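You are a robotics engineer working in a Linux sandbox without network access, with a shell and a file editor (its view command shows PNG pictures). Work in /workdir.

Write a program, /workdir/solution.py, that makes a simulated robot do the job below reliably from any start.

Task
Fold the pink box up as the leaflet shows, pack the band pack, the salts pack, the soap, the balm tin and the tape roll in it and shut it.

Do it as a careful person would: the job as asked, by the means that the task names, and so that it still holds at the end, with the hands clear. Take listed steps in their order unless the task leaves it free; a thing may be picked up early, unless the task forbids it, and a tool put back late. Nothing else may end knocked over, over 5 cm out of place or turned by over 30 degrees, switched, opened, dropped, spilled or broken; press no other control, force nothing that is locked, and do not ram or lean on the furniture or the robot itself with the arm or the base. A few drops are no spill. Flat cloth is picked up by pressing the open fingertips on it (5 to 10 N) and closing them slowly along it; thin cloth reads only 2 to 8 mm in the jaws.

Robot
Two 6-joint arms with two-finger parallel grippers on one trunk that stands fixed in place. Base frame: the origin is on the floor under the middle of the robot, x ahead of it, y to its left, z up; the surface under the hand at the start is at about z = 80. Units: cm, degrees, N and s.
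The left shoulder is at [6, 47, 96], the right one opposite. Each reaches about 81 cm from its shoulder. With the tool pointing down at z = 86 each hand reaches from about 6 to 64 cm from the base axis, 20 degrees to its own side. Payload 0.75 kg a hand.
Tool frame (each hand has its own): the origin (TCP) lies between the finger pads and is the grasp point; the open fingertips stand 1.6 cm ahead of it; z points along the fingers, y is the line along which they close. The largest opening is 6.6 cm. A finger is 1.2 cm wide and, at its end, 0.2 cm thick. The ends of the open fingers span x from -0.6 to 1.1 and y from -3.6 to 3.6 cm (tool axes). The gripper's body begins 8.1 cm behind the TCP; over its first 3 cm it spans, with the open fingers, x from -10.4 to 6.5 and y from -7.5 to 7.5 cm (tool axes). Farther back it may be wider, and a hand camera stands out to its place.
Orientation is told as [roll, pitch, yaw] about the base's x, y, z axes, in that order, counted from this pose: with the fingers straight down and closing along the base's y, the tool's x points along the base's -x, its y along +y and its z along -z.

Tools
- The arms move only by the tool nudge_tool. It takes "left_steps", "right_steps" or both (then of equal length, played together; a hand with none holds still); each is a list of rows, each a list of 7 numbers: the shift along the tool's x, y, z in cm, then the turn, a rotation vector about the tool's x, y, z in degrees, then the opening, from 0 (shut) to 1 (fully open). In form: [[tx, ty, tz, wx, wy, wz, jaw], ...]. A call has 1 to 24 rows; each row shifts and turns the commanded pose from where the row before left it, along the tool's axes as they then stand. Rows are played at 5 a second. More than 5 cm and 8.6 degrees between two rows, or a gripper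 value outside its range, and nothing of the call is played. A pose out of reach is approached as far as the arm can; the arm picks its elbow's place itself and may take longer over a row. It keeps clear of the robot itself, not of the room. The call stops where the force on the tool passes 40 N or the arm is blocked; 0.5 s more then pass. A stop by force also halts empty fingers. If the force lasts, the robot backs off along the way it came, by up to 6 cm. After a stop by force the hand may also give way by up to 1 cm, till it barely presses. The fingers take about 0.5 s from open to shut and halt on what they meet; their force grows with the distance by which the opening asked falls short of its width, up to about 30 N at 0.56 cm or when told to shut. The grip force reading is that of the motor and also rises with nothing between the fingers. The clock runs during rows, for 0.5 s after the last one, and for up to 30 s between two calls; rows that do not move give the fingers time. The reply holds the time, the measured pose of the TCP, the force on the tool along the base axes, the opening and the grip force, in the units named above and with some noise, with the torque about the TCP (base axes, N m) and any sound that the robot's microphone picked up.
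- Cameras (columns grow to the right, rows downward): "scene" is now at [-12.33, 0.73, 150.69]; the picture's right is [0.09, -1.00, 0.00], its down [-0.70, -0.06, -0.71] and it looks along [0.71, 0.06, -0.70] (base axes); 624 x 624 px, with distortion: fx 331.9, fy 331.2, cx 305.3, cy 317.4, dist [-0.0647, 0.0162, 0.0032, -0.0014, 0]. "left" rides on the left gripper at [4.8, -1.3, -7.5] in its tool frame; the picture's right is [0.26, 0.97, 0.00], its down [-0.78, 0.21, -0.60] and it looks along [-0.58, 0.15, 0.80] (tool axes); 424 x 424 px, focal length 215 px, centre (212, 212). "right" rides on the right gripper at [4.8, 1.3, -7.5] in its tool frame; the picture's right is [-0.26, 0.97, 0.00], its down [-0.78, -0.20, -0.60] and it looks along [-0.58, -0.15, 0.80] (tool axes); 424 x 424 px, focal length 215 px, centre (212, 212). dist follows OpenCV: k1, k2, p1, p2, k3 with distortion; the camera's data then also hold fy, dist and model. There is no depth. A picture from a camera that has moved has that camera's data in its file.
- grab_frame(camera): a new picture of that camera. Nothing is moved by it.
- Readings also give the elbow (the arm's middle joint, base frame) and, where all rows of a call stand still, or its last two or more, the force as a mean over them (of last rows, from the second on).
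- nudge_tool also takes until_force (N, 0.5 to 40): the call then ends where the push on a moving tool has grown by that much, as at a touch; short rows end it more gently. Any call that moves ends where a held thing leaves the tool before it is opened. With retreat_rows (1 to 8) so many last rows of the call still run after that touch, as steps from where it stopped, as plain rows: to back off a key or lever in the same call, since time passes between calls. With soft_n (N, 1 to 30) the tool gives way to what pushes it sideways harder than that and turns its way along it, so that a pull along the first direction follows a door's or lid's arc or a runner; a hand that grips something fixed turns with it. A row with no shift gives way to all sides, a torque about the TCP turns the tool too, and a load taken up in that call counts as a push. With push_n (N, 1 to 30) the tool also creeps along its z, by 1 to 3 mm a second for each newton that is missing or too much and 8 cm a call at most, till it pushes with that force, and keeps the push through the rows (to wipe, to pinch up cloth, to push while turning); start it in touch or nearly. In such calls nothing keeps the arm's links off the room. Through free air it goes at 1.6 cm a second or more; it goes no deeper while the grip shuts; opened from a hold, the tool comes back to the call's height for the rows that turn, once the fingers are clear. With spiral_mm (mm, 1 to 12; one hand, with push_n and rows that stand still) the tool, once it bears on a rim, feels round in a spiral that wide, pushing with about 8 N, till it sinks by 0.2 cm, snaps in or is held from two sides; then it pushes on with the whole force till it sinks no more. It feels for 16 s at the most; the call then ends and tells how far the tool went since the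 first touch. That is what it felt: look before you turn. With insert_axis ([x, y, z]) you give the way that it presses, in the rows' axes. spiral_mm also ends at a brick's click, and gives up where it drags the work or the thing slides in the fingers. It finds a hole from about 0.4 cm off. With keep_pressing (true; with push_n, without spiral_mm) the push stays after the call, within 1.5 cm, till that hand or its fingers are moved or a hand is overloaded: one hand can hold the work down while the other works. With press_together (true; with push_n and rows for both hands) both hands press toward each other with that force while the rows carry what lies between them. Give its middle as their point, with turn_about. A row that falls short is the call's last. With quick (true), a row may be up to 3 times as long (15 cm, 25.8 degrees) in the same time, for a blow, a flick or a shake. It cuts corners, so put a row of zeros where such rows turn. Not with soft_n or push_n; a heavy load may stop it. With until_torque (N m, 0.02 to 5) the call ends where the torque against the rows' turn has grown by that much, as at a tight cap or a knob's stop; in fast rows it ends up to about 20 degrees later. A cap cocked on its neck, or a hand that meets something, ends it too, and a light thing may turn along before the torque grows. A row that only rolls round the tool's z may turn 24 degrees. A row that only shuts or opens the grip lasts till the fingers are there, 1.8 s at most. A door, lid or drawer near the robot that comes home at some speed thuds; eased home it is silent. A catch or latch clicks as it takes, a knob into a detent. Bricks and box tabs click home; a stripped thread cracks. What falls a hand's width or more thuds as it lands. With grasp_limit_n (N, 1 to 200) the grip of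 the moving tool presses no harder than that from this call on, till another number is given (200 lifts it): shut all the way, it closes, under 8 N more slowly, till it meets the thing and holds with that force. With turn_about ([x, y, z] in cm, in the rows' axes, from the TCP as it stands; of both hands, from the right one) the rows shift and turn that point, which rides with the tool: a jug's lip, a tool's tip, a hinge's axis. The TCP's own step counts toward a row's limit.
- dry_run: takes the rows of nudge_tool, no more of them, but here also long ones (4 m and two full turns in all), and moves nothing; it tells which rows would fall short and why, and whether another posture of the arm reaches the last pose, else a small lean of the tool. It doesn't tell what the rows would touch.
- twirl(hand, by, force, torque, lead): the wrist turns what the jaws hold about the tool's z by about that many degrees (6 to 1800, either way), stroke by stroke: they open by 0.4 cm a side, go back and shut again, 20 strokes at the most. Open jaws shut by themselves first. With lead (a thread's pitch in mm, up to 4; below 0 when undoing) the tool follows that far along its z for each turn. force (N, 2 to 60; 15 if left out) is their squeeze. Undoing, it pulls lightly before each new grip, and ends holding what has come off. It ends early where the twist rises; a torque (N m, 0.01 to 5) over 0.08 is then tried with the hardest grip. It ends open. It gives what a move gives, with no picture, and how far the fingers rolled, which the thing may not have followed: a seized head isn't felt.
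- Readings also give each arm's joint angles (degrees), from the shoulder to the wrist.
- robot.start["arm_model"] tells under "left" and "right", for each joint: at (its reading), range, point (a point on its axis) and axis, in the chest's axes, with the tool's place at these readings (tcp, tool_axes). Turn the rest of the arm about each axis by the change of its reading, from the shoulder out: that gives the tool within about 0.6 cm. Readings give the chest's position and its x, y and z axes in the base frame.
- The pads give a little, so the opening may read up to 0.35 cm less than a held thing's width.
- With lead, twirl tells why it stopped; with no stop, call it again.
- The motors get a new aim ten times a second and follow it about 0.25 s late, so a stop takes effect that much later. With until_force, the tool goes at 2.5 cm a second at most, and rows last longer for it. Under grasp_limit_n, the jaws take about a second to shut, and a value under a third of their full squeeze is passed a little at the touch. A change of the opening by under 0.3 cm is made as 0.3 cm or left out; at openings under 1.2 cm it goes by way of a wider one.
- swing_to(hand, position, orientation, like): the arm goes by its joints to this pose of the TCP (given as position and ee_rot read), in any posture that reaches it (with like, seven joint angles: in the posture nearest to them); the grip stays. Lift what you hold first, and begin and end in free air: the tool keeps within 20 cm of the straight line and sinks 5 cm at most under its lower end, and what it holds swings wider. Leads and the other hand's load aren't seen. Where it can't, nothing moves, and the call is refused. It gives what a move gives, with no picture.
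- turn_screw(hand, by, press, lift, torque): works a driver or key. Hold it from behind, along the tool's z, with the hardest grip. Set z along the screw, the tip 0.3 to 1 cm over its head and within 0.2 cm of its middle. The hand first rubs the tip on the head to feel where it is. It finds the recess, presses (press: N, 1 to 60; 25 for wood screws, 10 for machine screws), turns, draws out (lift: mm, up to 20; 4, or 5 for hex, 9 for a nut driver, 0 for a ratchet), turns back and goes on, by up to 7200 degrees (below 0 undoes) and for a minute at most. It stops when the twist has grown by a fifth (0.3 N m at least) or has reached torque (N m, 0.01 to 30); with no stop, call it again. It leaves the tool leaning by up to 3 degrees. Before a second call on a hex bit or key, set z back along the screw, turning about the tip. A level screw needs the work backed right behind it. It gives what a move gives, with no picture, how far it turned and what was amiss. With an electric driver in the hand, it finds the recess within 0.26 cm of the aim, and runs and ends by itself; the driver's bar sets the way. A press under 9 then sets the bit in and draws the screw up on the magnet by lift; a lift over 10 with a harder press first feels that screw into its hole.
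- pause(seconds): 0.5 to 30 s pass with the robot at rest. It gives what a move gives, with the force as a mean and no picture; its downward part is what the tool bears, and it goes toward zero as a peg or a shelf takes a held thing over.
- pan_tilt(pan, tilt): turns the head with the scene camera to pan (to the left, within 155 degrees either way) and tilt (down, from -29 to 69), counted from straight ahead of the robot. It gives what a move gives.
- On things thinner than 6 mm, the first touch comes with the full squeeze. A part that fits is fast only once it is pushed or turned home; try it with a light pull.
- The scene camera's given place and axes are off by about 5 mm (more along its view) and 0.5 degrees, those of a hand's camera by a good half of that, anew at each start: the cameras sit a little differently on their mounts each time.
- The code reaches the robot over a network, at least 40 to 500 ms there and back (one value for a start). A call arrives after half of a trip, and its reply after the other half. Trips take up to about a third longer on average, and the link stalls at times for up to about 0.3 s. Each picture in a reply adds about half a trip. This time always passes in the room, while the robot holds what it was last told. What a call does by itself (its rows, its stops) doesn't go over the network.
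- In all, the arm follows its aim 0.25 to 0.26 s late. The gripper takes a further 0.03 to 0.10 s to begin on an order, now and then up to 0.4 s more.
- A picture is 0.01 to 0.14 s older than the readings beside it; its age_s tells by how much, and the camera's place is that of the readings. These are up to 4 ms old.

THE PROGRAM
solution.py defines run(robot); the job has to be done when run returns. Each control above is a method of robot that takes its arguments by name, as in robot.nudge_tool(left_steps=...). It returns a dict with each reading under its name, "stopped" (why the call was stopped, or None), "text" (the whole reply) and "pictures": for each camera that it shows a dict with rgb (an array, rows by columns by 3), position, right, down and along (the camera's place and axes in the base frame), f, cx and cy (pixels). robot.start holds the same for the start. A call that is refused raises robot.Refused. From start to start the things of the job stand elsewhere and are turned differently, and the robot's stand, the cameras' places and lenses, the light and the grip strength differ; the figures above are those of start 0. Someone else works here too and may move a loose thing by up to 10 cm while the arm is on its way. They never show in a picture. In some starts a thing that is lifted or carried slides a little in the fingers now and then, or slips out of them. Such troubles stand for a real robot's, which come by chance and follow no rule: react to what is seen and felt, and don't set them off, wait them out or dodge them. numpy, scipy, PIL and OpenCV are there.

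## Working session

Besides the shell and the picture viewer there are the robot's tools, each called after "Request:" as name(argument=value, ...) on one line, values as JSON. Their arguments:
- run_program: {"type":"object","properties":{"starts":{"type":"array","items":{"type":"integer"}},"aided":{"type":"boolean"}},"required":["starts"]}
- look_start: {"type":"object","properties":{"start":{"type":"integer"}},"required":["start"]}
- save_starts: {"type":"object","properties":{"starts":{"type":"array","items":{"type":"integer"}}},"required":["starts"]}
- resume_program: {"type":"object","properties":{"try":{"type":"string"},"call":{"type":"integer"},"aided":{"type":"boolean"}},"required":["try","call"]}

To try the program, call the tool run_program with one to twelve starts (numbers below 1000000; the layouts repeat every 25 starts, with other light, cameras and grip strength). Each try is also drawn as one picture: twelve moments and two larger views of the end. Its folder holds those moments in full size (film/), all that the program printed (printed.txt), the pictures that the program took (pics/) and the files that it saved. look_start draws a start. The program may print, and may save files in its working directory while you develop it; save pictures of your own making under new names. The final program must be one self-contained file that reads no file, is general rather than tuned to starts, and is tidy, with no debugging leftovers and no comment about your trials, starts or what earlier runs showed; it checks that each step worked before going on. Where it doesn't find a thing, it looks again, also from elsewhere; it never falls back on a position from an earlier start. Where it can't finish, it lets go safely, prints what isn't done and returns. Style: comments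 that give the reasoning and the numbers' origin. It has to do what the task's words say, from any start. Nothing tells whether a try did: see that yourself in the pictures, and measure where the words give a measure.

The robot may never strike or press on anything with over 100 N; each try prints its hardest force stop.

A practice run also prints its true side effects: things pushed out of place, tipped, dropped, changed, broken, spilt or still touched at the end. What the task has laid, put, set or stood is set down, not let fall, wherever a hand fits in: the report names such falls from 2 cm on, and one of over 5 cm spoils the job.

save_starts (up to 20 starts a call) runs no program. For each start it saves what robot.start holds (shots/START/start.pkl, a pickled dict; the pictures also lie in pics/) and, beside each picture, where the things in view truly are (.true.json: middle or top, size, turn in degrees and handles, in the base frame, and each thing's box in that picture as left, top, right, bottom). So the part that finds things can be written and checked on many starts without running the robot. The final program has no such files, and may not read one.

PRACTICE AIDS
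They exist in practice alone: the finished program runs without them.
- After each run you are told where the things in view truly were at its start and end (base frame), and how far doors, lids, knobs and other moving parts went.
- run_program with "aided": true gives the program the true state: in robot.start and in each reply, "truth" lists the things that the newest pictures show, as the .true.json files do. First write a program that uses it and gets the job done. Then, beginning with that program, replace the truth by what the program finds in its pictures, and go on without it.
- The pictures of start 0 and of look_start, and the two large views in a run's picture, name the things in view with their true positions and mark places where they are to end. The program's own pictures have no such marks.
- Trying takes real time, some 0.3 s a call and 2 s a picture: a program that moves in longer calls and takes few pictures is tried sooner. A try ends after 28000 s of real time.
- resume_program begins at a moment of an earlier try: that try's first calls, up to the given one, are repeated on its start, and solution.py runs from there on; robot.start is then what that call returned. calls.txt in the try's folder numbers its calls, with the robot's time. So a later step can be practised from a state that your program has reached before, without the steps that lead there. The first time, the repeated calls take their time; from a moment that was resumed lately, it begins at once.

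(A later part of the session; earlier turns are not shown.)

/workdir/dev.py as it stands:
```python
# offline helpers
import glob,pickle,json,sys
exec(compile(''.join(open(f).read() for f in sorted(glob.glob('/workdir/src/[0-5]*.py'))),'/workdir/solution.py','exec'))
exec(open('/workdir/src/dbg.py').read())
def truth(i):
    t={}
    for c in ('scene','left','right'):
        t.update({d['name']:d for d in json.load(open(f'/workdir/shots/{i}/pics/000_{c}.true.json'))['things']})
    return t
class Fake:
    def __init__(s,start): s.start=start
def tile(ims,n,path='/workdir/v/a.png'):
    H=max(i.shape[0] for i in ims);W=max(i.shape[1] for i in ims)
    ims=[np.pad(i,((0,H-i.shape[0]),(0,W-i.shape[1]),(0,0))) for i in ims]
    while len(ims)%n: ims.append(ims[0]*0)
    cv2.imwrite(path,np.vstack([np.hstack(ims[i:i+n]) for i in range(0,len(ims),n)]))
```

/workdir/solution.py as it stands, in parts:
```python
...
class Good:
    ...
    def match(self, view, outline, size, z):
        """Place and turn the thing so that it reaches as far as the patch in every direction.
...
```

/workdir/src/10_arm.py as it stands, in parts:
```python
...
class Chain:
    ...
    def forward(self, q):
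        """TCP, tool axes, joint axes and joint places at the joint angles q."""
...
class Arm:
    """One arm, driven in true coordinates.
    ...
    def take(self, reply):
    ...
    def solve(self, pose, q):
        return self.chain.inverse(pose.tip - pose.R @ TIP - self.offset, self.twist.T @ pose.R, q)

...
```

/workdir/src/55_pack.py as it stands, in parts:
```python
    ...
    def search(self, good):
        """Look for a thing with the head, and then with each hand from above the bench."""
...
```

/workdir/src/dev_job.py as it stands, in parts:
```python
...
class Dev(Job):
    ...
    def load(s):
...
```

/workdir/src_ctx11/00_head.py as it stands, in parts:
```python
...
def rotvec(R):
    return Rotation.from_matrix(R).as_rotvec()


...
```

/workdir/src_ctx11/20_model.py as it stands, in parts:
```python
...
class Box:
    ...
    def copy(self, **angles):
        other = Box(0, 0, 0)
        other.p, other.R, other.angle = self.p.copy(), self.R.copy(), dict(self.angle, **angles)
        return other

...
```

```bash
cd /workdir && sed -n '/saved be+/,/Trying/p' runs/079_start108/printed.txt | head -16 | cut -c1-170; echo; sed -n '/saved be+/,/saved wing+/p' runs/077_start108/printed.txt | cut -c1-170;  echo; sed -n '/saved be+/,/saved wing+/p' runs/079_start110/printed.txt | tail -8 | cut -c1-170; grep -h sync runs/079_start11[02]/printed.txt | head -24
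```

```text
== saved be+ call 387 t 711.7
look 390 l s292/310 h94/107 box [40.  22.4] 0.9 ([ 0.  -0.1]) wing+=2 | ERR 
   pinch tilt -2.6 slid 0.43 spare 0.02 dz 0.09 err [-0.1 -0.2 -0. ] w5.7/6.6 gf 9.7 F [10  1 28] [40.3, 22.5] 
   stroke 0>56 press 24/15 err [-0.5 -0.4 -0.1] w4.9/4.9 gf 5.9 F [12  0 11] [39.9, 22.5] wing+=56
look 400 l s286/310 h79/92 box [39.6 22.5] 1.5 ([-0. -0.]) wing+=22 | ERR 
   pinch tilt 1.0 slid 0.02 spare 0.19 dz 0.01 err [-0.5  0.  -0. ] w6.3/6.6 gf 11.6 F [ 9  0 32] [39.6, 22.5] wing+=25
   stroke 22>148 press 17/15 err [-0.6 -0.3 -0. ] w0.8/1.0 gf 29.5 F [ 8  1 21] [39.5, 22.4] wing+=158
look 409 l s282/300 h71/82 box [39.5 22.4] 1.8 ([-0.1 -0.1]) wing+=90 | ERR 
   stroke 90>172 press 17/15 err [-0.6 -0.3 -0.2] w0.1/0.5 gf 0.1 F [ 8  2 18] [39.6, 22.5] wing+=95
look 417 l s284/299 h94/97 box [39.9 22.6] 1.4 ([-0.  -0.1]) wing+=73 | ERR 
   stroke 73>172 press 17/15 err [-0.6 -0.3 -0.2] w0.2/0.5 gf 0.1 F [ 7  0 20] [39.9, 22.7] wing+=95
look 425 l s277/299 h95/98 box [40.3 22.8] 1.0 ([-0.1 -0.1]) wing+=75 | ERR 
   stroke 75>172 press 17/15 err [-0.7 -0.4 -0.2] w0.1/0.5 gf 0.1 F [10  2 16] [40.4, 22.9] wing+=95
look 433 l s283/297 h93/97 box [40.9 23. ] 0.2 ([-0.  -0.1]) wing+=74 | ERR 
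   stroke 74>172 press 17/15 err [-0.6 -0.4 -0.1] w0.2/0.5 gf 0.0 F [10  1 18] [40.9, 23.1] wing+=96
look 441 l s281/299 h96/98 box [41.4 23.3] -0.5 ([ 0.  -0.1]) wing+=74 | ERR 

== saved be+ call 396 t 724.4
look 399 l s293/312 h98/104 box [39.7 23.1] 0.5 ([-0.1 -0. ]) wing+=1 | ERR 
   pinch tilt -2.2 slid 0.13 spare 0.75 dz 0.12 err [-0.  -0.2 -0. ] w6.4/6.6 gf 10.3 F [12 -1 37] [39.9, 23.1] 
   stroke 0>56 press 25/15 err [-0.5 -0.5 -0.4] w4.5/5.7 gf 0.2 F [ 9 -2 11] [39.9, 23.1] 
look 409 l s293/311 h93/101 box [40.  23.2] 0.8 ([ 0.1 -0.1]) wing+=-0 | ERR 
   pinch tilt -2.2 slid 0.25 spare 0.43 dz 0.02 err [-0.2 -0.3 -0. ] w6.1/6.6 gf 10.5 F [ 5 -2 37] [40.1, 23.3] 
   stroke 0>56 press 27/15 err [-0.5 -0.5 -0.3] w4.4/5.4 gf 0.1 F [ 9 -3  9] [39.6, 23.3] wing+=25
   STOP 415 stopped in row 1 (left hand): the held thing left the tool; the commanded pose is now the measured one
look 419 l s294/312 h79/88 box [39.7 23.5] 1.4 ([ 0. -0.]) wing+=26 | ERR 
   STOP 422 stopped in row 2 (left hand): the force on the tool passed its limit at 48 N (the readings are from after the 
   pinch tilt 1.0 slid -0.00 spare 0.14 dz 0.04 err [0. 0. 0.] w6.2/6.6 gf 0.2 F [-4  0  5] [39.7, 23.5] 
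look 425 l s294/312 h94/103 box [39.7 23.4] 1.7 ([ 0.1 -0.1]) wing+=20 | ERR 
   STOP 430 stopped in row 2 (left hand): the force on the tool passed its limit at 47 N (the readings are from after the 
   pinch tilt 1.0 slid 0.00 spare -0.27 dz 0.01 err [0. 0. 0.] w5.8/6.6 gf 0.1 F [-4  0  3] [39.6, 23.5] wing+=25
look 433 l s294/312 h99/109 box [39.6 23.4] 1.7 ([-0. -0.]) wing+=20 | ERR 
   STOP 436 stopped in row 2 (left hand): the force on the tool passed its limit at 46 N (the readings are from after the 
   pinch tilt 1.0 slid 0.06 spare -0.01 dz -0.07 err [0. 0. 0.] w6.1/6.6 gf 4.2 F [-3 -1  4] [39.6, 23.4] wing+=25
look 439 l s292/313 h103/109 box [39.4 23.3] 1.8 ([-0.1 -0.1]) wing+=22 | ERR 
   STOP 442 stopped in row 2 (left hand): the force on the tool passed its limit at 49 N (the readings are from after the 
   pinch tilt 1.0 slid -0.08 spare 0.19 dz -0.05 err [0. 0. 0.] w6.3/6.6 gf 3.4 F [-3  1 -1] [39.4, 23.4] wing+=26
look 445 l s293/310 h99/108 box [39.4 23.3] 2.4 ([ 0. -0.]) wing+=20 | ERR 
   pinch tilt 1.0 slid 0.02 spare 0.08 dz -0.08 err [-0.6 -0.  -0. ] w6.2/6.6 gf 12.1 F [ 0  0 37] [39.3, 23.3] wing+=25
   STOP 449 stopped in row 20 (left hand): the force on the tool passed its limit at 43 N (the readings are from after the
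   stroke 20>153 press 13/11 err [0. 0. 0.] w1.7/0.8 gf 5.5 F [0 1 9] [39.3, 23.4] wing+=138
look 453 l s277/299 h74/81 box [39.  23.5] 3.3 ([-0.  -0.1]) wing+=58 | ERR 
   stroke 58>163 press 13/11 err [-0.1 -0.2 -0.2] w0.9/1.0 gf 0.1 F [ 6  1 21] [39.1, 23.6] wing+=168
look 461 l s282/299 h82/92 box [38.9 23.7] 3.6 ([-0.  -0.1]) wing+=99 | ERR 
== saved wing+ call 461 t 837.5

look 484 l s278/303 h70/86 box [38.4 21.3] 0.7 ([0.2 0.2]) wing+=86 | ERR 
   stroke 86>172 press 17/15 err [ 0.1 -0.2  0.2] w0.3/0.5 gf 0.1 F [ 5  4 21] [38.2, 21.1] wing+=91
look 492 l s275/298 h90/99 box [38.4 21.3] 0.6 ([0.2 0.1]) wing+=70 | ERR 
   stroke 70>172 press 17/15 err [ 0.  -0.4  0. ] w0.0/0.5 gf 0.0 F [ 6  1 20] [38.1, 21.1] wing+=92
look 500 l s279/300 h91/97 box [38.5 21.5] 0.2 ([0.2 0.1]) wing+=71 | ERR 
   stroke 71>172 press 17/15 err [ 0.2 -0.4  0.3] w0.5/0.5 gf 6.7 F [ 5  1 23] [38.1, 21.3] wing+=172
look 508 l s279/302 h92/100 box [38.4 21.6] 0.3 ([0.2 0.1]) wing+=102 | ERR 
== saved wing+ call 508 t 938.1
   sync r [ 0.  -0.4  0.2 -0.1 -0.2  0.1] [ 0.   0.3 -0.2 -0.3  0.  -0.1]
   sync l [-0.1  0.   0.  -0.  -0.2 -0. ] [-0.1  0.2 -0.1  0.1  0.   0.1]
   sync l [ 0.2  0.1 -0.2 -0.1  0.1  0.1] [ 0.1  0.2 -0.3 -0.3  0.  -0. ]
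   sync l [-0.2  0.1  0.1  0.7 -0.1 -0.5] [ 0.   0.3 -0.5 -0.4  0.1  0.1]
   sync l [-0.3  0.1  0.2  0.8 -0.4 -0.5] [ 0.   0.1 -0.2 -0.3 -0.  -0. ]
   sync l [ 0.1 -0.1 -0.2  0.1 -0.1  0. ] [-0.1  0.3 -0.6 -0.2  0.1 -0.3]
   sync l [-0.4 -0.5 -0.2  0.8 -0.1 -0.5] [ 0.   0.1 -0.2 -0.1 -0.   0.3]
   sync l [-0.  -0.1  0.3  0.2 -0.3 -0. ] [-0.1  0.2 -0.6 -0.   0.5 -0. ]
   sync l [-0.1 -0.3 -0.   0.1 -0.2  0. ] [-0.1  0.1  0.  -0.3  0.  -0.2]
   sync l [ 0.1 -0.6 -0.3  0.5  0.2 -0.1] [-0.2 -0.  -0.1 -0.1  0.1 -0.1]
   sync l [-0.  -0.3 -0.3  0.7  0.8 -0.4] [-0.2 -0.2 -0.  -0.  -0.1 -0.5]
   sync r [ 0.  -0.2 -0.1 -0.   0.1  0.2] [-0.2  0.3 -0.2 -0.   0.  -0.2]
   sync l [-0.  -0.  -0.   0.  -0.1 -0.2] [-0.   0.2 -0.2 -0.1  0.  -0.1]
   sync l [-0.2  0.2 -0.4  0.6  0.2 -0.8] [-0.1  0.   0.1  0.   0.3 -0.2]
   sync l [-0.1 -0.2 -0.   0.2 -0.2 -0.3] [-0.1  0.2 -0.3 -0.2  0.2 -0.1]
   sync l [-0.   0.3 -0.1  0.2 -0.3 -0.2] [-0.   0.4 -0.5 -0.1  0.3  0.1]
   sync l [-0.1 -0.8  0.   0.4 -0.2 -0.5] [ 0.   0.3  0.2 -0.3 -0.2 -0.7]
   sync l [ 0.7 -0.3 -0.5 -0.9 -0.3  0.4] [-0.1  0.1 -0.3 -0.1  0.4 -0.1]
   sync l [ 0.1  2.5 -2.  -0.7  1.4  0.2] [-0.1  0.4 -0.2 -0.1 -0.  -0.2]
   sync r [-0.3  0.2  0.  -0.3  0.1  0.4] [-0.3  0.5 -0.7 -0.4 -0.1 -0. ]
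   sync l [-0.5  4.9 -3.4 -1.1  2.2 -0. ] [ 0.3 -0.9 -0.4  0.2 -0.2 -0.8]
   sync r [-1.5  3.   0.  -0.2 -0.3 -1.6] [ 0.   0.2 -0.2 -0.4 -0.5 -0.4]
   sync l [-0.3 -0.8  0.6 -0.3 -0.   0. ] [-0.1  0.4 -0.3  0.   0.2 -0.2]
```

```bash
cd /workdir && sed -n '1,/saved side-/p' runs/079_start123/printed.txt | grep -v sync | sed -E 's/ +/ /g; s/s[0-9]+\/[0-9]+ h[0-9]+\/[0-9]+ //; s/\| ERR//' | cut -c1-130 | sed -n '2,62p'
```

```text
look 12 l box [41.8 20.1] -1.7 ([ 0.4 -0.2]) side-=0  
 pinch tilt -2.6 slid 0.18 spare 0.31 dz -0.04 err [-0.1 0.2 -0. ] w6.4/6.6 gf 9.1 F [-3 2 35] [41.2, 20.3] 
 stroke 0>56 press 18/12 err [ 0.2 0.1 -1.1] w4.5/5.7 gf 0.0 F [-8 6 3] [41.3, 19.6] 
look 22 l box [41.7 19.4] -1.1 ([ 0.4 -0.2]) side-=-0  
 STOP 27 stopped in row 2 (left hand): the force on the tool passed its limit at 46 N (the readings are from after the 
 pinch tilt -3.3 slid 0.87 spare -0.55 dz 0.09 err [0. 0. 0.] w5.5/6.6 gf 3.4 F [-1 -1 5] [41.2, 19.5] 
look 32 l box [41.6 19.4] -1.2 ([ 0.5 -0.2]) side-=-0  
 pinch tilt -3.3 slid 0.58 spare -0.06 dz 0.07 err [-0.6 0.3 -0. ] w6.0/6.6 gf 9.7 F [-4 5 33] [40.9, 19.5] 
 stroke 0>56 press 16/11 err [ 0.3 0.2 -1. ] w4.1/5.3 gf 0.1 F [-8 5 1] [40.7, 18.9] 
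look 42 l box [41.1 18.7] -1.1 ([ 0.4 -0.2]) side-=-1  
 pinch tilt -3.9 slid 1.27 spare -0.94 dz 0.15 err [-0.8 0.3 -0.1] w5.1/6.6 gf 9.8 F [-8 7 35] [40.4, 18.8] 
 stroke 0>56 press 17/12 err [ 0.2 0.3 -1.1] w3.2/4.5 gf 0.0 F [-8 5 2] [40.1, 18.6] 
look 52 l box [40.5 18.4] -1.0 ([ 0.4 -0.2]) side-=-1  
 pinch tilt -3.4 slid 1.75 spare -1.29 dz 0.39 err [-0.9 0.1 -0.1] w4.8/6.6 gf 2.9 F [-5 -1 28] [40.2, 18.6] 
 stroke 0>56 press 18/12 err [ 0.3 0.4 -1.1] w3.1/4.1 gf 0.1 F [-7 6 1] [40.2, 18.5] 
look 62 l box [40.6 18.3] -0.8 ([ 0.4 -0.2]) side-=-0  
 pinch tilt -2.9 slid 1.55 spare -1.36 dz 0.33 err [-0.7 0.1 -0.1] w4.7/6.6 gf 2.4 F [-6 2 27] [40.2, 18.5] 
 stroke 0>56 press 19/12 err [ 0.2 0.4 -1. ] w2.8/4.0 gf 0.1 F [-7 6 3] [40.2, 18.4] 
look 72 l box [40.6 18.2] -0.6 ([ 0.4 -0.2]) side-=-0  
 pinch tilt -2.4 slid 1.74 spare -1.30 dz 0.27 err [-0.9 0. -0.1] w4.8/6.6 gf 3.9 F [-5 0 28] [40.2, 18.4] 
 stroke 0>56 press 20/12 err [ 0.3 0.4 -1. ] w3.1/4.1 gf 0.0 F [-8 6 2] [40.2, 18.3] 
look 80 l box [40.6 18.1] -0.5 ([ 0.4 -0.2]) side-=-0  
 pinch tilt -1.9 slid 1.70 spare -1.23 dz 0.21 err [-0.9 0.2 -0.1] w4.8/6.6 gf 4.0 F [-5 1 28] [40.2, 18.3] 
 stroke 0>49 press 20/12 err [ 0.1 0.3 -1.1] w3.1/4.3 gf 0.0 F [-8 6 3] [40.1, 18.1] 
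look 89 l box [40.5 17.9] -0.3 ([ 0.4 -0.2]) side-=-0  
 pinch tilt -1.4 slid 1.66 spare -1.20 dz 0.10 err [-0.9 0.3 -0. ] w4.9/6.6 gf 6.4 F [-9 3 28] [40.1, 18.1] 
 stroke 0>49 press 20/12 err [ 0.4 0.3 -1. ] w3.0/4.3 gf 0.1 F [-8 6 2] [40.0, 17.8] 
look 99 l box [40.4 17.6] -0.2 ([ 0.4 -0.2]) side-=-0  
 pinch tilt -0.9 slid 1.14 spare -0.63 dz 0.06 err [-0.6 0.3 -0. ] w5.4/6.6 gf 10.0 F [-5 -1 30] [40.0, 17.8] 
 stroke 0>49 press 20/12 err [ 0.2 0.4 -1.1] w3.6/4.9 gf 0.0 F [-8 6 2] [40.0, 17.3] 
look 108 l box [40.3 17.1] -0.1 ([ 0.3 -0.2]) side-=-0  
 pinch tilt -0.5 slid 0.06 spare 0.24 dz 0.00 err [-0.4 0.2 0. ] w6.3/6.6 gf 9.8 F [ 2 2 18] [39.9, 17.3] 
 stroke 0>49 press 20/12 err [ 0.3 0.4 -1. ] w4.6/5.8 gf 0.1 F [-9 6 2] [39.9, 16.8] 
look 118 l box [40.3 16.6] 0.1 ([ 0.4 -0.2]) side-=2  
Trying to fold up the near side: the box has crept away.
look 126 l box [40.3 16.6] 0.1 ([ 0.4 -0.2]) side-=2  
 pinch tilt -2.6 slid 0.28 spare -0.06 dz -0.01 err [-0.1 0.2 0. ] w6.0/6.6 gf 9.8 F [ 0 -2 21] [39.8, 16.8] 
 stroke 0>56 press 18/12 err [ 0.4 0.4 -1.1] w4.1/5.3 gf 0.0 F [-8 7 2] [40.3, 16.5] side-=6
look 136 l box [40.7 16.3] 0.5 ([ 0.4 -0.2]) side-=4  
 pinch tilt -3.3 slid 0.76 spare -0.39 dz 0.01 err [-0.6 0.2 -0. ] w5.7/6.6 gf 9.5 F [-5 5 30] [40.0, 16.4] side-=6
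 stroke 0>56 press 19/12 err [ 0.5 0.3 -1.2] w3.8/5.0 gf 0.1 F [-7 6 2] [40.6, 16.1] side-=8
look 146 l box [41. 15.9] 1.1 ([ 0.4 -0.2]) side-=5  
 pinch tilt -3.6 slid 1.02 spare -0.82 dz 0.04 err [-0.6 0.1 -0.1] w5.2/6.6 gf 10.2 F [-4 4 26] [40.5, 16.0] side-=7
 stroke 0>56 press 20/12 err [ 0.4 0.3 -1.1] w3.4/4.6 gf 0.0 F [-8 6 1] [41.3, 15.7] side-=11
look 154 l box [41.6 15.5] 1.7 ([ 0.3 -0.2]) side-=8  
 pinch tilt -3.4 slid 0.86 spare -0.57 dz 0.02 err [-0.6 0.2 -0.1] w5.5/6.6 gf 9.7 F [-6 1 29] [41.4, 15.7] 
 stroke 0>56 press 20/12 err [ 0.3 0.2 -1.3] w3.7/4.8 gf 0.2 F [-9 7 2] [42.4, 15.4] side-=10
look 164 l box [42.8 15.2] 2.9 ([ 0.3 -0.1]) side-=8  
 pinch tilt -3.5 slid 0.84 spare -0.51 dz 0.03 err [-0.5 0.3 -0.1] w5.5/6.6 gf 10.4 F [-1 2 32] [42.8, 15.3] side-=10
 stroke 0>56 press 20/12 err [ 0.5 0.1 -0.9] w4.4/4.9 gf 8.2 F [-10 7 7] [44.0, 14.6] side-=52
look 174 l box [43.8 14.5] 3.2 ([ 0.3 -0.2]) side-=17  
Trying to fold up the near side: the box has crept away.
look 182 l box [43.8 14.5] 3.1 ([ 0.3 -0.2]) side-=17  
 pinch tilt 1.0 slid 0.11 spare -0.36 dz -0.13 err [ 0. 0.4 -0. ] w5.7/6.6 gf 9.8 F [ 2 -3 21] [43.4, 14.7] side-=20
 stroke 17>80 press 14/12 err [ 0.4 -0.1 -0.9] w4.3/4.5 gf 5.3 F [-13 8 11] [45.3, 14.2] side-=66
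look 192 l box [45. 14.1] 3.1 ([ 0.3 -0.2]) side-=24  
 pinch tilt 1.0 slid 0.15 spare -0.15 dz -0.19 err [0.1 0.3 0. ] w5.9/6.6 gf 9.5 F [ 2 1 22] [44.5, 14.3] side-=28
 stroke 24>87 press 14/12 err [ 0.3 -0.2 -0.8] w4.0/4.5 gf 5.4 F [-14 6 11] [46.8, 13.9] side-=73
look 201 l box [46.5 13.7] 2.7 ([ 0.3 -0.2]) side-=37  
 pinch tilt 1.0 slid 0.27 spare -1.17 dz -0.16 err [ 0.5 0.2 -0. ] w4.9/6.6 gf 6.1 F [ 3 0 19] [46.0, 13.9] side-=53
 stroke 51>142 press 14/12 err [ 0.3 -0.2 -0.8] w1.0/1.1 gf 0.0 F [-7 3 14] [47.5, 13.4] side-=128
```

```bash
cd /workdir && cat > zerr.py <<'E'
import sys,re,glob,pickle,numpy as np
np.set_printoptions(precision=1,suppress=True)
for d in sorted(glob.glob('/workdir/runs/%s_*'%sys.argv[1])):
    cur=None; E={}
    for l in open(d+'/printed.txt'):
        m=re.match(r'look .*\) ([a-z +-]+)=',l)
        if m: cur=m.group(1)
        m=re.search(r'stroke (\d+)>(\d+) press (\S+) err \[([^]]*)\] w(\S+)/(\S+) gf (\S+) F \[([^]]*)\]',l)
        if m:
            e=np.array(m.group(4).split(),float); w,g=float(m.group(5)),float(m.group(6))
            if e.any(): E.setdefault(cur,[]).append((e[2]+(g-w)/2*.7,float(m.group(8).split()[2])))
    st=pickle.load(open(d+'/state_side+.pkl','rb'))['arms'][0][0]
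    from scipy.spatial.transform import Rotation as Ro
    print(d[-3:],' '.join('%s %+.1f/%2.0f'%(k,*np.median(v,0)) for k,v in E.items()),'tw',np.degrees(Ro.from_matrix(st['twist']).as_rotvec()),'off',st['offset'])
E
python3 zerr.py 079
```

```text
104 side- +0.3/23 side+ -0.2/13 top +0.4/23 front +0.5/22 wing+ +0.3/19 flap -0.2/16 wing- +0.3/27 tw [ 1.6 -3.   2.9] off [-0.  -0.3  0.1]
106 side- -0.0/21 side+ -0.0/17 top +0.1/18 front +0.1/18 wing+ +0.0/22 flap -0.1/26 wing- -0.0/25 tw [ 0.4 -0.6 -3.9] off [-0.1  0.1  0. ]
107 side- +0.1/22 side+ -0.1/11 top -0.0/18 front -0.1/20 wing+ +0.2/20 flap +0.3/26 wing- +0.3/28 tw [-1.3 -0.5  0.4] off [-0.  -0.1 -0.1]
108 side- -0.1/20 side+ -0.1/17 top -0.1/14 front -0.0/16 wing+ -0.1/20 tw [-0.7  0.5 -4.2] off [-0. -0.  0.]
109 side- +0.4/22 side+ -0.1/14 top +0.4/18 front +0.4/20 wing+ +0.2/18 tw [ 0.4 -2.4 -3.5] off [ 0.1 -0.1 -0. ]
110 side- +0.2/22 side+ +0.3/17 top -0.1/17 front +0.0/14 wing+ +0.2/20 flap +0.2/26 wing- +0.3/21 tw [-1.1 -0.8 -1.7] off [-0.1  0.1  0. ]
112 side- +0.5/26 side+ +0.2/18 top +0.4/20 front +0.4/22 wing+ +0.3/24 flap +0.1/28 wing- +0.3/31 tw [ 0.6 -1.9  3.2] off [-0.1  0.1 -0. ]
113 side- -0.5/ 7 side+ +0.2/20 top -0.6/15 front -0.5/14 wing+ +0.0/18 flap +0.5/22 wing- -0.1/20 tw [-3.4  1.9  0.3] off [ 0.1  0.2 -0.1]
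118 side- -0.0/20 side+ -0.2/16 top +0.1/16 front +0.1/18 tw [2.3 0.4 1.4] off [-0.2  0.1 -0.1]
121 side- -0.5/14 side+ -0.2/14 top -0.4/13 front -0.4/16 wing+ -0.4/14 flap -0.1/19 wing- -0.4/15 tw [-1.   1.9 -0.7] off [-0.1  0.1  0. ]
123 side- -0.7/ 2 side+ +0.2/22 top -0.6/16 front -0.5/13 wing+ -0.5/15 tw [-2.7  2.8  0.9] off [0.  0.1 0.1]
124 side- -0.6/11 side+ +0.1/16 top -0.5/16 front -0.5/16 wing+ -0.3/16 tw [-1.9  1.9  3.2] off [0.  0.2 0. ]
```

```bash
cd /workdir && sed -n '200,355p' src/30_vision.py | sed -n '/^def fit/,$p'; cat > t_delta.py <<'E'
exec(open('dev.py').read())
np.set_printoptions(precision=1)
st0=pickle.load(open('shots/0/start.pkl','rb'))
def looks(d,name):
    log=[e for e in pickle.load(open(d+'/log.pkl','rb')) if e['arm']==name]; A=Arm(Fake(st0),name); out=[]
    for a,b in zip(log,log[1:]):
        if np.allclose(a['cal'][0],b['cal'][0]): continue
        A.take(a['reply']); out.append((a['n'],A.q.copy(),rotvec(b['cal'][0]),b['cal'][1]/0.8))
    return A,out
def jac(A,q):
    p,R,axes,points=A.chain.forward(q); return np.cross(axes,p-points).T,axes.T
if __name__=='__main__':
  for d in sorted(glob.glob('runs/079_*')):
    A,L=looks(d,'left'); Js=[jac(A,l[1]) for l in L]
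    M=np.vstack([np.vstack([np.c_[Jp,np.eye(3)]/0.3,np.c_[Jr,np.zeros((3,3))]/np.radians(.4)]) for Jp,Jr in Js]); y=np.concatenate([np.r_[l[3]/0.3,l[2]/np.radians(.4)] for l in L])
    x=np.linalg.solve(M.T@M+np.diag([1/np.radians(4)**2]*6+[1/.5**2]*3),M.T@y); r=(y-M@x).reshape(-1,6)
    tw=np.degrees([l[2] for l in L])
    print(d[-3:],len(L),'delta',np.degrees(x[:6]),'base',x[6:],'tw sd',tw.std(0),'res',r[:,3:].std(0)*.4,'pos(mm)',r[:,:3].std(0)*3, 10*np.std([l[3] for l in L],0))
E
python3 t_delta.py
```

```text
def fit(views, box, loose=None, slide=0.5, spin=1.5, lift=0.0, reach=(12, 7, 4, 2.5, 2.5), only=None):
    """Move the model, and correct the cameras, till its edges lie on those of the pictures.

    loose gives the creases that may have changed, each with its spread in degrees; slide
    (cm), spin and lift (degrees) are the spreads of the box's pose. Returns the new box,
    with box.found, the share of each panel's edges in view that was found, and
    box.spread, what is left of the creases' spreads.
    """
    loose = loose or {}
    before, box = box, box.copy()
    free = [h for h in HINGES if h in loose]
    spreads = [[math.radians(lift) + 1e-5] * 2 + [math.radians(spin) + 1e-5]
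               + [slide + 1e-4] * 2 + [0.2 * lift + 1e-4], np.radians([loose[h] for h in free])]
    spreads = np.concatenate(spreads + [view.spread for view in views])
    first = 6 + len(free)
    for widest in reach:
        rows, misses, weights, owners, widths, sources = [], [], [], [], [], []
        for k, view in enumerate(views):
            # Beside a hand's close view, the scene camera only holds the box in its place.
            width = widest if view.arm or len(views) == 1 else 2.0
            offsets = np.linspace(-width, width, int(min(61, 6 * width + 1)) | 1)
            edges = Edges(view, box, only)
            if not len(edges.uv):
                continue
            value, known = edges.response(offsets)
            peak = np.zeros_like(known)
            peak[:, 1:-1] = ((value[:, 1:-1] >= value[:, :-2]) & (value[:, 1:-1] > value[:, 2:])
                             & known[:, :-2] & known[:, 2:])
            liked = value * peak * np.exp(-0.5 * (offsets / width) ** 2)
            best, i = liked.argmax(1), np.arange(len(value))
            a, b, c = (value[i, np.clip(best + d, 0, len(offsets) - 1)] for d in (-1, 0, 1))
            fine = np.clip(0.5 * (a - c) / np.minimum(a - 2 * b + c, -1e-6), -0.5, 0.5)
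            weight = np.clip((b * peak[i, best] - 0.25) / 0.3, 0, 1)
            weight *= np.where(edges.crease, np.where(np.abs(edges.angle) < 20, 0.5, 0.15), 1.0)
            g = edges.by_motion()
            J = np.zeros((len(g), len(spreads)))
            J[:, :3], J[:, 3:6] = np.cross(edges.points - box.p, g), g
            for j, hinge in enumerate(free):
                R, t = edges.frames[hinge]
                panel = PANELS[hinge]
                J[:, 6 + j] = (np.cross(edges.points - R @ panel.pivot - t, g) @ (R @ panel.axis)
                               * MOVED_BY[edges.owner, HINGES.index(hinge)])
            J[:, first + 6 * k:first + 6 * k + 6] = -np.c_[np.cross(edges.points - view.pivot, g), g]
            shown = known[:, len(offsets) // 2] | (weight > 0)
            rows.append(J[shown])
            misses.append((offsets[best] + fine * (offsets[1] - offsets[0]))[shown])
            weights.append(weight[shown])
            owners.append(np.where(edges.crease, -1, edges.owner)[shown])
            widths.append(np.full(shown.sum(), width))
            sources.append(np.full(shown.sum(), k))
        if not rows:
            raise Trouble("the box is out of sight")
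        J, miss, weight, owner, width, source = map(np.concatenate, (rows, misses, weights, owners, widths, sources))
        gone = np.concatenate([rotvec(box.R @ before.R.T), box.p - before.p,
                               np.radians([box.angle[h] - before.angle[h] for h in free])]
                              + [np.concatenate(view.correction()) for view in views])
        d = np.zeros(len(spreads))
        for tight in (1.0, 0.7, 0.5, 0.35, 0.3, 0.3):
            # Neighbouring samples err alike, so each counts as if it were 2 px off.
            w = weight / (1 + ((miss - J @ d) / (tight * width)) ** 2) ** 2 / np.maximum(2, width / 3) ** 2
            H = (J.T * w) @ J + np.diag(spreads ** -2.0)
            d = np.linalg.solve(H, (J.T * w) @ miss - gone / spreads ** 2)
        box.R, box.p = rot(d[:3]) @ box.R, box.p + d[3:6]
        for j, hinge in enumerate(free):
            box.angle[hinge] += math.degrees(d[6 + j])
        for k, view in enumerate(views):
            view.shift(*d[first + 6 * k:first + 6 * k + 6].reshape(2, 3))
    good = (weight > 0) & (np.abs(miss - J @ d) < 1.5)
    box.found = {name: (int(good[owner == k].sum()), int((owner == k).sum()))
                 for k, name in enumerate(PANELS)}
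    box.quality = float(good.mean()) if len(good) else 0.0
    box.count = int(good.sum())
    for k, view in enumerate(views):
        view.found, view.shown = int(good[source == k].sum()), int((source == k).sum())
    left = np.degrees(np.sqrt(np.diag(np.linalg.inv(H))))
    box.spread = dict(zip(free, left[6:first]))
    return box


def likeness(views, box, only):
    """How well the pictures bear out the edges of some panels: found ones count for, missing ones against."""
    total = 0.0
    for view in views:
        edges = Edges(view, box, only)
        if len(edges.uv):
            offsets = np.linspace(-1, 1, 5) * (3.0 if view.arm else 1.0)
            value, known = edges.response(offsets)
            value = (value * vec(0.8, 0.95, 1, 0.95, 0.8)).max(1)
            total += ((value - 0.42) * known[:, 2] * np.where(edges.crease, 0.2, 1.0)).sum()
    return total


def scan(views, box, hinge, angles, unsure=()):
    """The likeliest of some angles of a crease."""
    only = MOVED_BY[:, HINGES.index(hinge)] & ~moved_by(unsure)
    return max(angles, key=lambda a: likeness(views, box.copy(**{hinge: a}), only))


104 114 delta [ 0.7 -0.3  0.4 -2.1 -1.3  5. ] base [-0.4 -0.2  0. ] tw sd [0.9 1.  0.5] res [0.5 0.6 0.4] pos(mm) [1.2 1.3 1.3] [1.1 1.5 0.9]
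106 97 delta [ 0.5  0.1  0.5 -0.9 -1.  -2.8] base [-0.1  0.1  0.4] tw sd [0.4 0.7 0.8] res [0.4 0.6 0.7] pos(mm) [1.2 1.  0.7] [1.4 0.9 0.6]
107 103 delta [-0.3 -0.1  0.   1.1 -1.2 -0.1] base [-0.3  0.1 -0.1] tw sd [0.3 0.3 0.4] res [0.3 0.3 0.3] pos(mm) [1.1 1.1 0.6] [1.1 1.3 0.8]
108 106 delta [-0.1  0.4  0.1  0.6 -0.4 -4.4] base [-0.   0.   0.4] tw sd [0.3 0.5 0.2] res [0.3 0.2 0.2] pos(mm) [0.7 0.4 0.6] [0.7 0.4 0.6]
109 107 delta [ 0.7  0.  -0.6 -1.3 -0.8 -2.5] base [-0.3  0.2 -0.2] tw sd [0.4 0.6 0.2] res [0.3 0.4 0.2] pos(mm) [0.9 1.1 0.7] [1.4 1.3 0.7]
110 88 delta [-0.4  0.1  0.1  0.5 -1.2 -2.4] base [-0.4  0.1  0.1] tw sd [0.4 0.3 0.2] res [0.4 0.3 0.2] pos(mm) [1.  1.  0.8] [0.9 1.4 0.8]
112 91 delta [ 0.3 -0.1  0.3 -1.6 -1.7  4.2] base [-0.7  0.   0.1] tw sd [0.9 0.8 0.5] res [0.5 0.6 0.4] pos(mm) [1.1 1.1 1. ] [1.1 1.5 0.8]
113 92 delta [-1.2 -0.2  0.2  4.  -0.5 -2.5] base [0.4 0.4 0.2] tw sd [0.7 0.7 0.6] res [0.4 0.3 0.2] pos(mm) [1.2 1.  1. ] [1.1 1.3 1. ]
118 68 delta [ 0.7  0.3 -0.2 -1.9  1.   3. ] base [ 0.1 -0.2  0.2] tw sd [0.4 0.4 0.3] res [0.4 0.3 0.2] pos(mm) [0.8 1.  0.9] [0.8 1.  0.9]
121 88 delta [-0.3  0.3 -0.4  1.9  1.4 -1.5] base [0.4 0.2 0.2] tw sd [0.6 0.3 0.3] res [0.3 0.2 0.2] pos(mm) [0.9 0.9 0.8] [0.9 1.3 0.9]
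123 106 delta [-1.2  0.3 -0.5  3.8  1.1 -1.6] base [0.3 0.1 0.2] tw sd [0.7 0.3 0.5] res [0.4 0.3 0.2] pos(mm) [1.  0.9 1. ] [0.7 0.8 1.8]
124 87 delta [-0.6  0.3  0.1  2.5  0.5  1.9] base [0.4 0.2 0.4] tw sd [0.7 0.7 0.4] res [0.4 0.4 0.2] pos(mm) [0.7 0.9 1. ] [0.9 1.  1.3]
```

```bash
cd /workdir && cat > t_d2.py <<'E'
__name__='x'; exec(open('t_delta.py').read())
def strokes(d):
    M=pickle.load(open(d+'/moves.pkl','rb')); S=[]; cur=None; P=[]
    for l in open(d+'/printed.txt'):
        m=re.match(r'look (\d+).*\) ([a-z +-]+)=',l)
        if m: cur=m.group(2); n=int(m.group(1))
        m=re.search(r'stroke (\d+)>(\d+) press (\S+) err \[([^]]*)\] w(\S+)/(\S+) gf (\S+) F \[([^]]*)\]',l)
        if m:
            e=np.array(m.group(4).split(),float); w,g=float(m.group(5)),float(m.group(6))
            ms=[x for x in M if x['n']>n and x['by']=='stroke' and x['press']>8][:4]
            end=[x for x in ms if x['k'].get('speed')==6.5]
            if e.any() and end and abs(w-g)<.6: S.append((cur,ms[0]['q'],[x for x in end if x['n']<=end[0]['n']+2][-1]['q'],e[2]+(g-w)/2*.7))
    return S
if 1:
  allr=[]
  for d in sorted(glob.glob('runs/079_*')):
    A,L=looks(d,'left'); Js=[jac(A,l[1]) for l in L]
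    M=np.vstack([np.vstack([np.c_[Jp,np.eye(3)]/0.3,np.c_[Jr,np.zeros((3,3))]/np.radians(.4)]) for Jp,Jr in Js]); y=np.concatenate([np.r_[l[3]/0.3,l[2]/np.radians(.4)] for l in L])
    x=np.linalg.solve(M.T@M+np.diag([1/np.radians(4)**2]*6+[1/.5**2]*3),M.T@y)[:6]
    E={}
    for name,q0,q1,e in strokes(d):
        E.setdefault(name,[]).append((e,-((jac(A,q1)[0]-jac(A,q0)[0])@x)[2]))
    print(d[-3:],' '.join('%s %+.1f/%+.1f'%(k,*np.median(v,0)) for k,v in E.items()))
E
python3 t_d2.py
```

```text
104 side- +0.3/+0.3 side+ +0.1/+0.0 top +0.4/+0.5 front +0.5/+0.5 wing+ +0.3/+0.3 flap -0.1/-0.1 wing- +0.2/+0.2
106 side- -0.0/+0.2 side+ +0.0/+0.0 top +0.1/+0.2 front +0.1/+0.2 wing+ +0.0/+0.2 flap -0.1/-0.0 wing- -0.0/+0.2
107 side- +0.1/+0.2 side+ +0.2/+0.2 top -0.1/-0.0 front -0.0/+0.0 wing+ +0.2/+0.2 flap +0.3/+0.4 wing- +0.3/+0.3
108 side- -0.1/+0.0 side+ +0.0/+0.1 top -0.1/-0.1 front -0.1/-0.0 wing+ -0.1/+0.0
109 side- +0.4/+0.4 side+ +0.1/-0.0 top +0.3/+0.2 front +0.4/+0.3 wing+ +0.2/+0.1
110 side- +0.2/+0.2 side+ +0.3/+0.2 top -0.1/-0.0 front +0.0/+0.0 wing+ +0.2/+0.2 flap +0.2/+0.3 wing- +0.3/+0.3
112 side- +0.5/+0.5 side+ +0.2/+0.0 top +0.3/+0.3 front +0.4/+0.4 wing+ +0.2/+0.2 flap +0.0/-0.0 wing- +0.3/+0.4
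113 side- -0.4/-0.4 side+ +0.2/+0.3 top -0.6/-0.5 front -0.5/-0.5 wing+ +0.0/+0.1 flap +0.4/+0.6 wing- -0.1/-0.0
118 side- -0.0/+0.1 side+ -0.2/-0.4 top +0.1/+0.1 front +0.1/+0.1
121 side- -0.4/-0.5 side+ -0.2/-0.1 top -0.4/-0.5 front -0.4/-0.4 wing+ -0.4/-0.3 flap -0.1/+0.0 wing- -0.4/-0.3
123 side- -0.7/-0.7 side+ +0.2/+0.2 top -0.6/-0.7 front -0.5/-0.6 wing+ -0.5/-0.3
124 side- -0.5/-0.5 side+ +0.1/+0.1 top -0.5/-0.4 front -0.5/-0.4 wing+ -0.3/-0.2
```

```bash
cd /workdir && grep -n -E "twist|\.offset|sighted|\.read\b" src/[0-6]*.py src/dev_job.py t_rep.py | cut -c1-170; cat t_rep.py
```

```text
src/10_arm.py:87:        self.twist, self.offset = np.eye(3), np.zeros(3)    # true pose from read pose
src/10_arm.py:88:        self.sighted = False
src/10_arm.py:103:        R = self.twist @ self.read_R
src/10_arm.py:104:        return Pose(self.read_p + self.offset + R @ TIP, R, self.width)
src/10_arm.py:107:        return self.chain.inverse(pose.tip - pose.R @ TIP - self.offset, self.twist.T @ pose.R, q)
src/10_arm.py:178:        q[5] = math.radians(wrap(math.degrees(q[5] + rotvec(self.twist.T @ pose.R @ R.T) @ axes[5])))
src/10_arm.py:199:        wrist = (pose.tip - pose.R @ TIP - self.offset + self.twist.T @ pose.R @ self.chain.wrist
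src/10_arm.py:221:            R = self.twist @ self.chain.forward(q0 + f * (q1 - q0))[1]
src/10_arm.py:236:        R = self.twist @ R
src/10_arm.py:238:        for pose, way in ((goal.but(tip=p + self.offset + R @ TIP, R=R), there), (goal, -there)):
src/30_vision.py:26:            self.read = arm.read_p, arm.read_R
src/30_vision.py:28:            self.pivot = arm.read_p + arm.offset
src/30_vision.py:29:            self.p, self.R = self.pivot + arm.twist @ lever, arm.twist @ self.R
src/50_job.py:24:        off = (1.5 if arm.sighted else 4.0, 0.3) if arm else (0.05, 0.05) if self.head else (0.4, 0.5)
src/50_job.py:38:            arm.offset = 0.8 * arm.offset
src/50_job.py:45:                self.box, self.head, arm.sighted = box, (scene.p, scene.R), True
src/50_job.py:46:                arm.twist, arm.offset = rot(close.correction()[0]) @ arm.twist, close.pivot - arm.read_p
src/dev_job.py:15:KEEP = ('adrift', 'sighted', 'clicks', 'command', 'q_command', 'learnt', 'twist', 'offset', 'mount', 'q')
src/dev_job.py:52:        v.cal = (arm.twist, arm.offset, arm.mount) if arm else s.head
# replay looks of a new-format log; the model before each look is the logged one
from lk import *
def views(e):
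    J,arm=setup(e)
    scene=View(unpack(e['scene'])); close=View(unpack(e['pic']),arm); scene.spread,close.spread=e['spreads']
    if e['head']: scene.given=scene.p,scene.R=e['head']; scene.pivot=scene.p
    box=Box(0,0,0); box.p,box.R,box.angle=e['p'].copy(),e['R'].copy(),dict(e['before'])
    return scene,close,box
def crop(scene,box,k=2):
    im=draw(scene,box,k); u=(np.clip(scene.project(box.at(0,4,3)).astype(int),120,624-120))*k
    return im[u[1]-240:u[1]+240,u[0]-240:u[0]+240]
if __name__=='__main__':
    ims=[]
    for e in entries(sys.argv[1]):
        if str(e['n']) in sys.argv[2:]:
            scene,close,box=views(e); box=survey(scene,close,box,e['hinges'])
            print(e['n'],e['tb'],box.p,box.yaw,scene.found,scene.shown,close.found,close.shown,brief(e['known']),'|',brief({h:box.angle[h]-a for h,a in e['known'].items()},5))
            ims+=[crop(scene,box),draw(close,box,480/424,str(e['n']))]
    tile(ims,4 if len(ims)>2 else 2)
```

```bash
cd /workdir && cat > sec.sh <<'E'
# sec.sh run_start fromlabel nlines
sed -n "/saved $2 /,\$p" /workdir/runs/$1/printed.txt | grep -v '^ *$' | sed -E 's/ +/ /g; s/\| ERR/E/; s/stopped in //; s/the force on the tool passed its limit at//; s/\(the readings.*//; s/; the commanded.*//; s/ (top|inner)=(-?[0-9]|8[3-9]|9[0-6])\b//g' | cut -c1-150 | sed -n "2,$3p"
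E
for s in 110 112 118; do echo "-- $s"; sh sec.sh 079_start$s front 17; done
```

```text
-- 110
look 343 l s181/226 h65/90 box [38.7 27.7] 1.6 ([0. 0.2]) side-=85 E front=-7 top=11 frontE+=-8
look 351 l s196/229 h59/88 box [39.5 22.5] 1.6 ([0.1 0.2]) side-=90 E frontE-=-7 front=-7 top=10 frontE+=-8
look 354 l s284/306 h51/63 box [39.5 22.5] 1.7 ([0.1 0.2]) front=37 side+=88 side-=86 E frontE+=-8 top=10
look 360 r s257/267 h15/23 box [39.6 22.5] 1.7 ([0.2 0.3]) E frontE-=-7 top=10 frontE+=-8
 wall up err [ 0.2 -0.3 -0.7] w2.9/2.8 gf 3.6 F [ -8 -24 15] [39.5, 22.4] frontE-=122 side+=91 front=91 side-=92 frontE+=92
 half over err [ 0.2 -0.2 0.7] w2.9/2.8 gf 7.1 F [ -6 -18 24] [39.5, 22.4] frontE-=122 side+=91 front=91 side-=92 frontE+=92
 straddled err [0. 0.2 0.5] w5.1/5.1 gf 0.3 F [ 5 -4 17] [39.6, 22.6] frontE-=122 frontE+=91 side+=91 front=90 side-=92
 STOP 374 row 11 (left hand):  47 N 
 240 err [0. 0. 0.] w3.7/4.0 gf 0.0 F [-1 1 5] [40.4, 22.2] frontE-=121 frontE+=90 side+=91 front=90 side-=92
 squeezed 14 err [ 1. -0.1 3.9] w1.3/2.0 gf 0.1 F [-2 8 32] [41.0, 21.1] frontE+=89 side+=91 inner=38 top=79 front=80 frontE-=89 side-=91
 squeezed 14 err [ 1. -0.1 3.9] w1.3/2.0 gf 0.1 F [-2 8 32] [41.0, 21.1] frontE+=89 side+=91 inner=38 top=79 front=80 frontE-=89 side-=91
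 squeezed 14 err [ 1. -0.1 3.9] w1.3/2.0 gf 0.1 F [-2 8 32] [41.0, 21.1] frontE+=89 side+=91 inner=38 top=79 front=80 frontE-=89 side-=91
 squeezed 14 err [ 1. -0.1 3.9] w1.3/2.0 gf 0.1 F [-2 8 32] [41.0, 21.1] frontE+=89 side+=91 inner=38 top=79 front=80 frontE-=89 side-=91
 upright err [ 1.2 -1.2 4.1] w0.0/1.0 gf 25.1 F [-9 8 23] [41.2, 20.9] frontE+=89 side+=91 inner=30 front=80 frontE-=89 side-=91
 sync l [-0. -0.1 0.3 0.2 -0.3 -0. ] [-0.1 0.2 -0.6 -0. 0.5 -0. ]
look 389 l s255/325 h131/213 box [40.5 20.6] -4.4 ([0.1 0.3]) front=50 E inner=78
-- 112
look 327 l s161/197 h71/94 box [40.6 23.2] -4.9 ([0. 0.5]) side-=84 E front=-6
look 334 l s176/199 h73/93 box [39.4 21.8] -0.6 ([0. 0.6]) side-=91 E frontE-=-7
look 337 l s274/285 h54/70 box [39.5 21.7] -0.4 ([0.1 0.5]) front=44 side+=82 side-=88 E
look 343 r s231/245 h31/42 box [39.5 21.7] -0.6 ([0.1 0.5]) E frontE-=-7
 wall up err [ 0.1 -0.2 -0.7] w2.9/2.8 gf 8.9 F [ -9 -23 12] [39.5, 21.3] frontE-=92 side+=92 front=91 side-=91 frontE+=132
 half over err [ 0.1 -0. 0.7] w2.9/2.8 gf 6.2 F [ -6 -21 24] [39.5, 21.4] frontE-=93 side+=92 front=91 side-=91 frontE+=132
 straddled err [-0.1 -0.2 0.7] w5.2/5.1 gf 2.0 F [ 3 -2 20] [39.6, 21.6] frontE-=91 frontE+=131 side+=92 front=90 side-=91
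 STOP 358 row 11 (left hand):  58 N 
 240 err [0. 0. 0.] w3.8/4.0 gf 0.0 F [-1 1 4] [40.4, 21.2] frontE-=90 frontE+=130 side+=92 front=89 side-=91
 squeezed 14 err [ 1.2 -0.3 4.5] w1.3/2.0 gf 0.2 F [-16 16 32] [41.2, 20.3] frontE+=89 side+=92 inner=18 front=78 frontE-=89 side-=91
 squeezed 14 err [ 1.2 -0.3 4.5] w1.3/2.0 gf 0.2 F [-16 16 32] [41.2, 20.3] frontE+=89 side+=92 inner=18 front=78 frontE-=89 side-=91
 squeezed 14 err [ 1.2 -0.3 4.5] w1.3/2.0 gf 0.2 F [-16 16 32] [41.2, 20.3] frontE+=89 side+=92 inner=18 front=78 frontE-=89 side-=91
 squeezed 14 err [ 1.2 -0.3 4.5] w1.3/2.0 gf 0.2 F [-16 16 32] [41.2, 20.3] frontE+=89 side+=92 inner=18 front=78 frontE-=89 side-=91
 upright err [ 1.3 -0.5 4.1] w0.0/1.0 gf 21.8 F [-11 10 24] [41.3, 19.8] frontE+=89 side+=92 inner=19 front=78 frontE-=89 side-=91
 sync l [-0. 0.3 -0.1 0.2 -0.3 -0.2] [-0. 0.4 -0.5 -0.1 0.3 0.1]
look 373 l s263/328 h130/220 box [40.1 20.2] -5.9 ([-0. 0.5]) front=52 E
-- 118
look 324 l s175/187 h73/84 box [38.8 23.9] -3.4 ([-0.3 -0.3]) side-=80 E 
look 332 l s207/224 h70/89 box [39.4 22. ] -0.4 ([-0.3 -0.3]) side-=90 E frontE-=-10
look 335 l s287/319 h44/59 box [39.5 22.1] -0.1 ([-0.2 -0.2]) front=35 side+=84 side-=87 E 
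look 341 r s257/281 h18/25 box [39.5 22.1] -0.3 ([-0.2 -0.2]) E frontE-=-9
 wall up err [ 0.5 0.1 -0.5] w2.8/2.8 gf 2.4 F [ -8 -21 7] [39.9, 22.7] frontE-=119 side+=91 side-=92 front=89 frontE+=90
 half over err [0.6 0. 0.8] w2.8/2.8 gf 3.8 F [ -2 -12 21] [39.9, 22.7] frontE-=118 side+=91 side-=92 front=89 frontE+=90
 straddled err [-0.2 -0.2 0.6] w5.2/5.1 gf 1.9 F [ 4 -2 20] [39.9, 22.8] frontE-=118 frontE+=90 side+=91 side-=92 front=89
 STOP 354 row 11 (left hand):  58 N 
 240 err [0. 0. 0.] w3.6/4.0 gf 0.0 F [0 0 5] [40.6, 22.2] frontE-=117 frontE+=90 side+=91 side-=92 front=88
 squeezed 14 err [ 1.4 -0.7 4.2] w1.3/2.0 gf 0.4 F [-12 15 30] [41.8, 20.2] frontE+=89 side+=91 inner=29 front=82 frontE-=89 side-=91
 squeezed 14 err [ 1.4 -0.7 4.2] w1.3/2.0 gf 0.4 F [-12 15 30] [41.8, 20.2] frontE+=89 side+=91 inner=29 front=82 frontE-=89 side-=91
 squeezed 14 err [ 1.4 -0.7 4.2] w1.3/2.0 gf 0.4 F [-12 15 30] [41.8, 20.2] frontE+=89 side+=91 inner=29 front=82 frontE-=89 side-=91
 squeezed 14 err [ 1.4 -0.7 4.2] w1.3/2.0 gf 0.4 F [-12 15 30] [41.8, 20.2] frontE+=89 side+=91 inner=29 front=82 frontE-=89 side-=91
 upright err [ 1.2 -1.6 4.1] w0.0/1.0 gf 23.2 F [-8 4 22] [41.7, 20.3] frontE+=89 side+=91 inner=24 front=84 frontE-=89 side-=91
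 sync l [-0.1 -0. 0.1 0.3 -0.3 0.1] [-0. 0.3 -0.3 -0. 0.2 0. ]
look 369 l s262/325 h130/215 box [40.4 20.2] -5.6 ([-0.2 -0.2]) front=50 E inner=82
```

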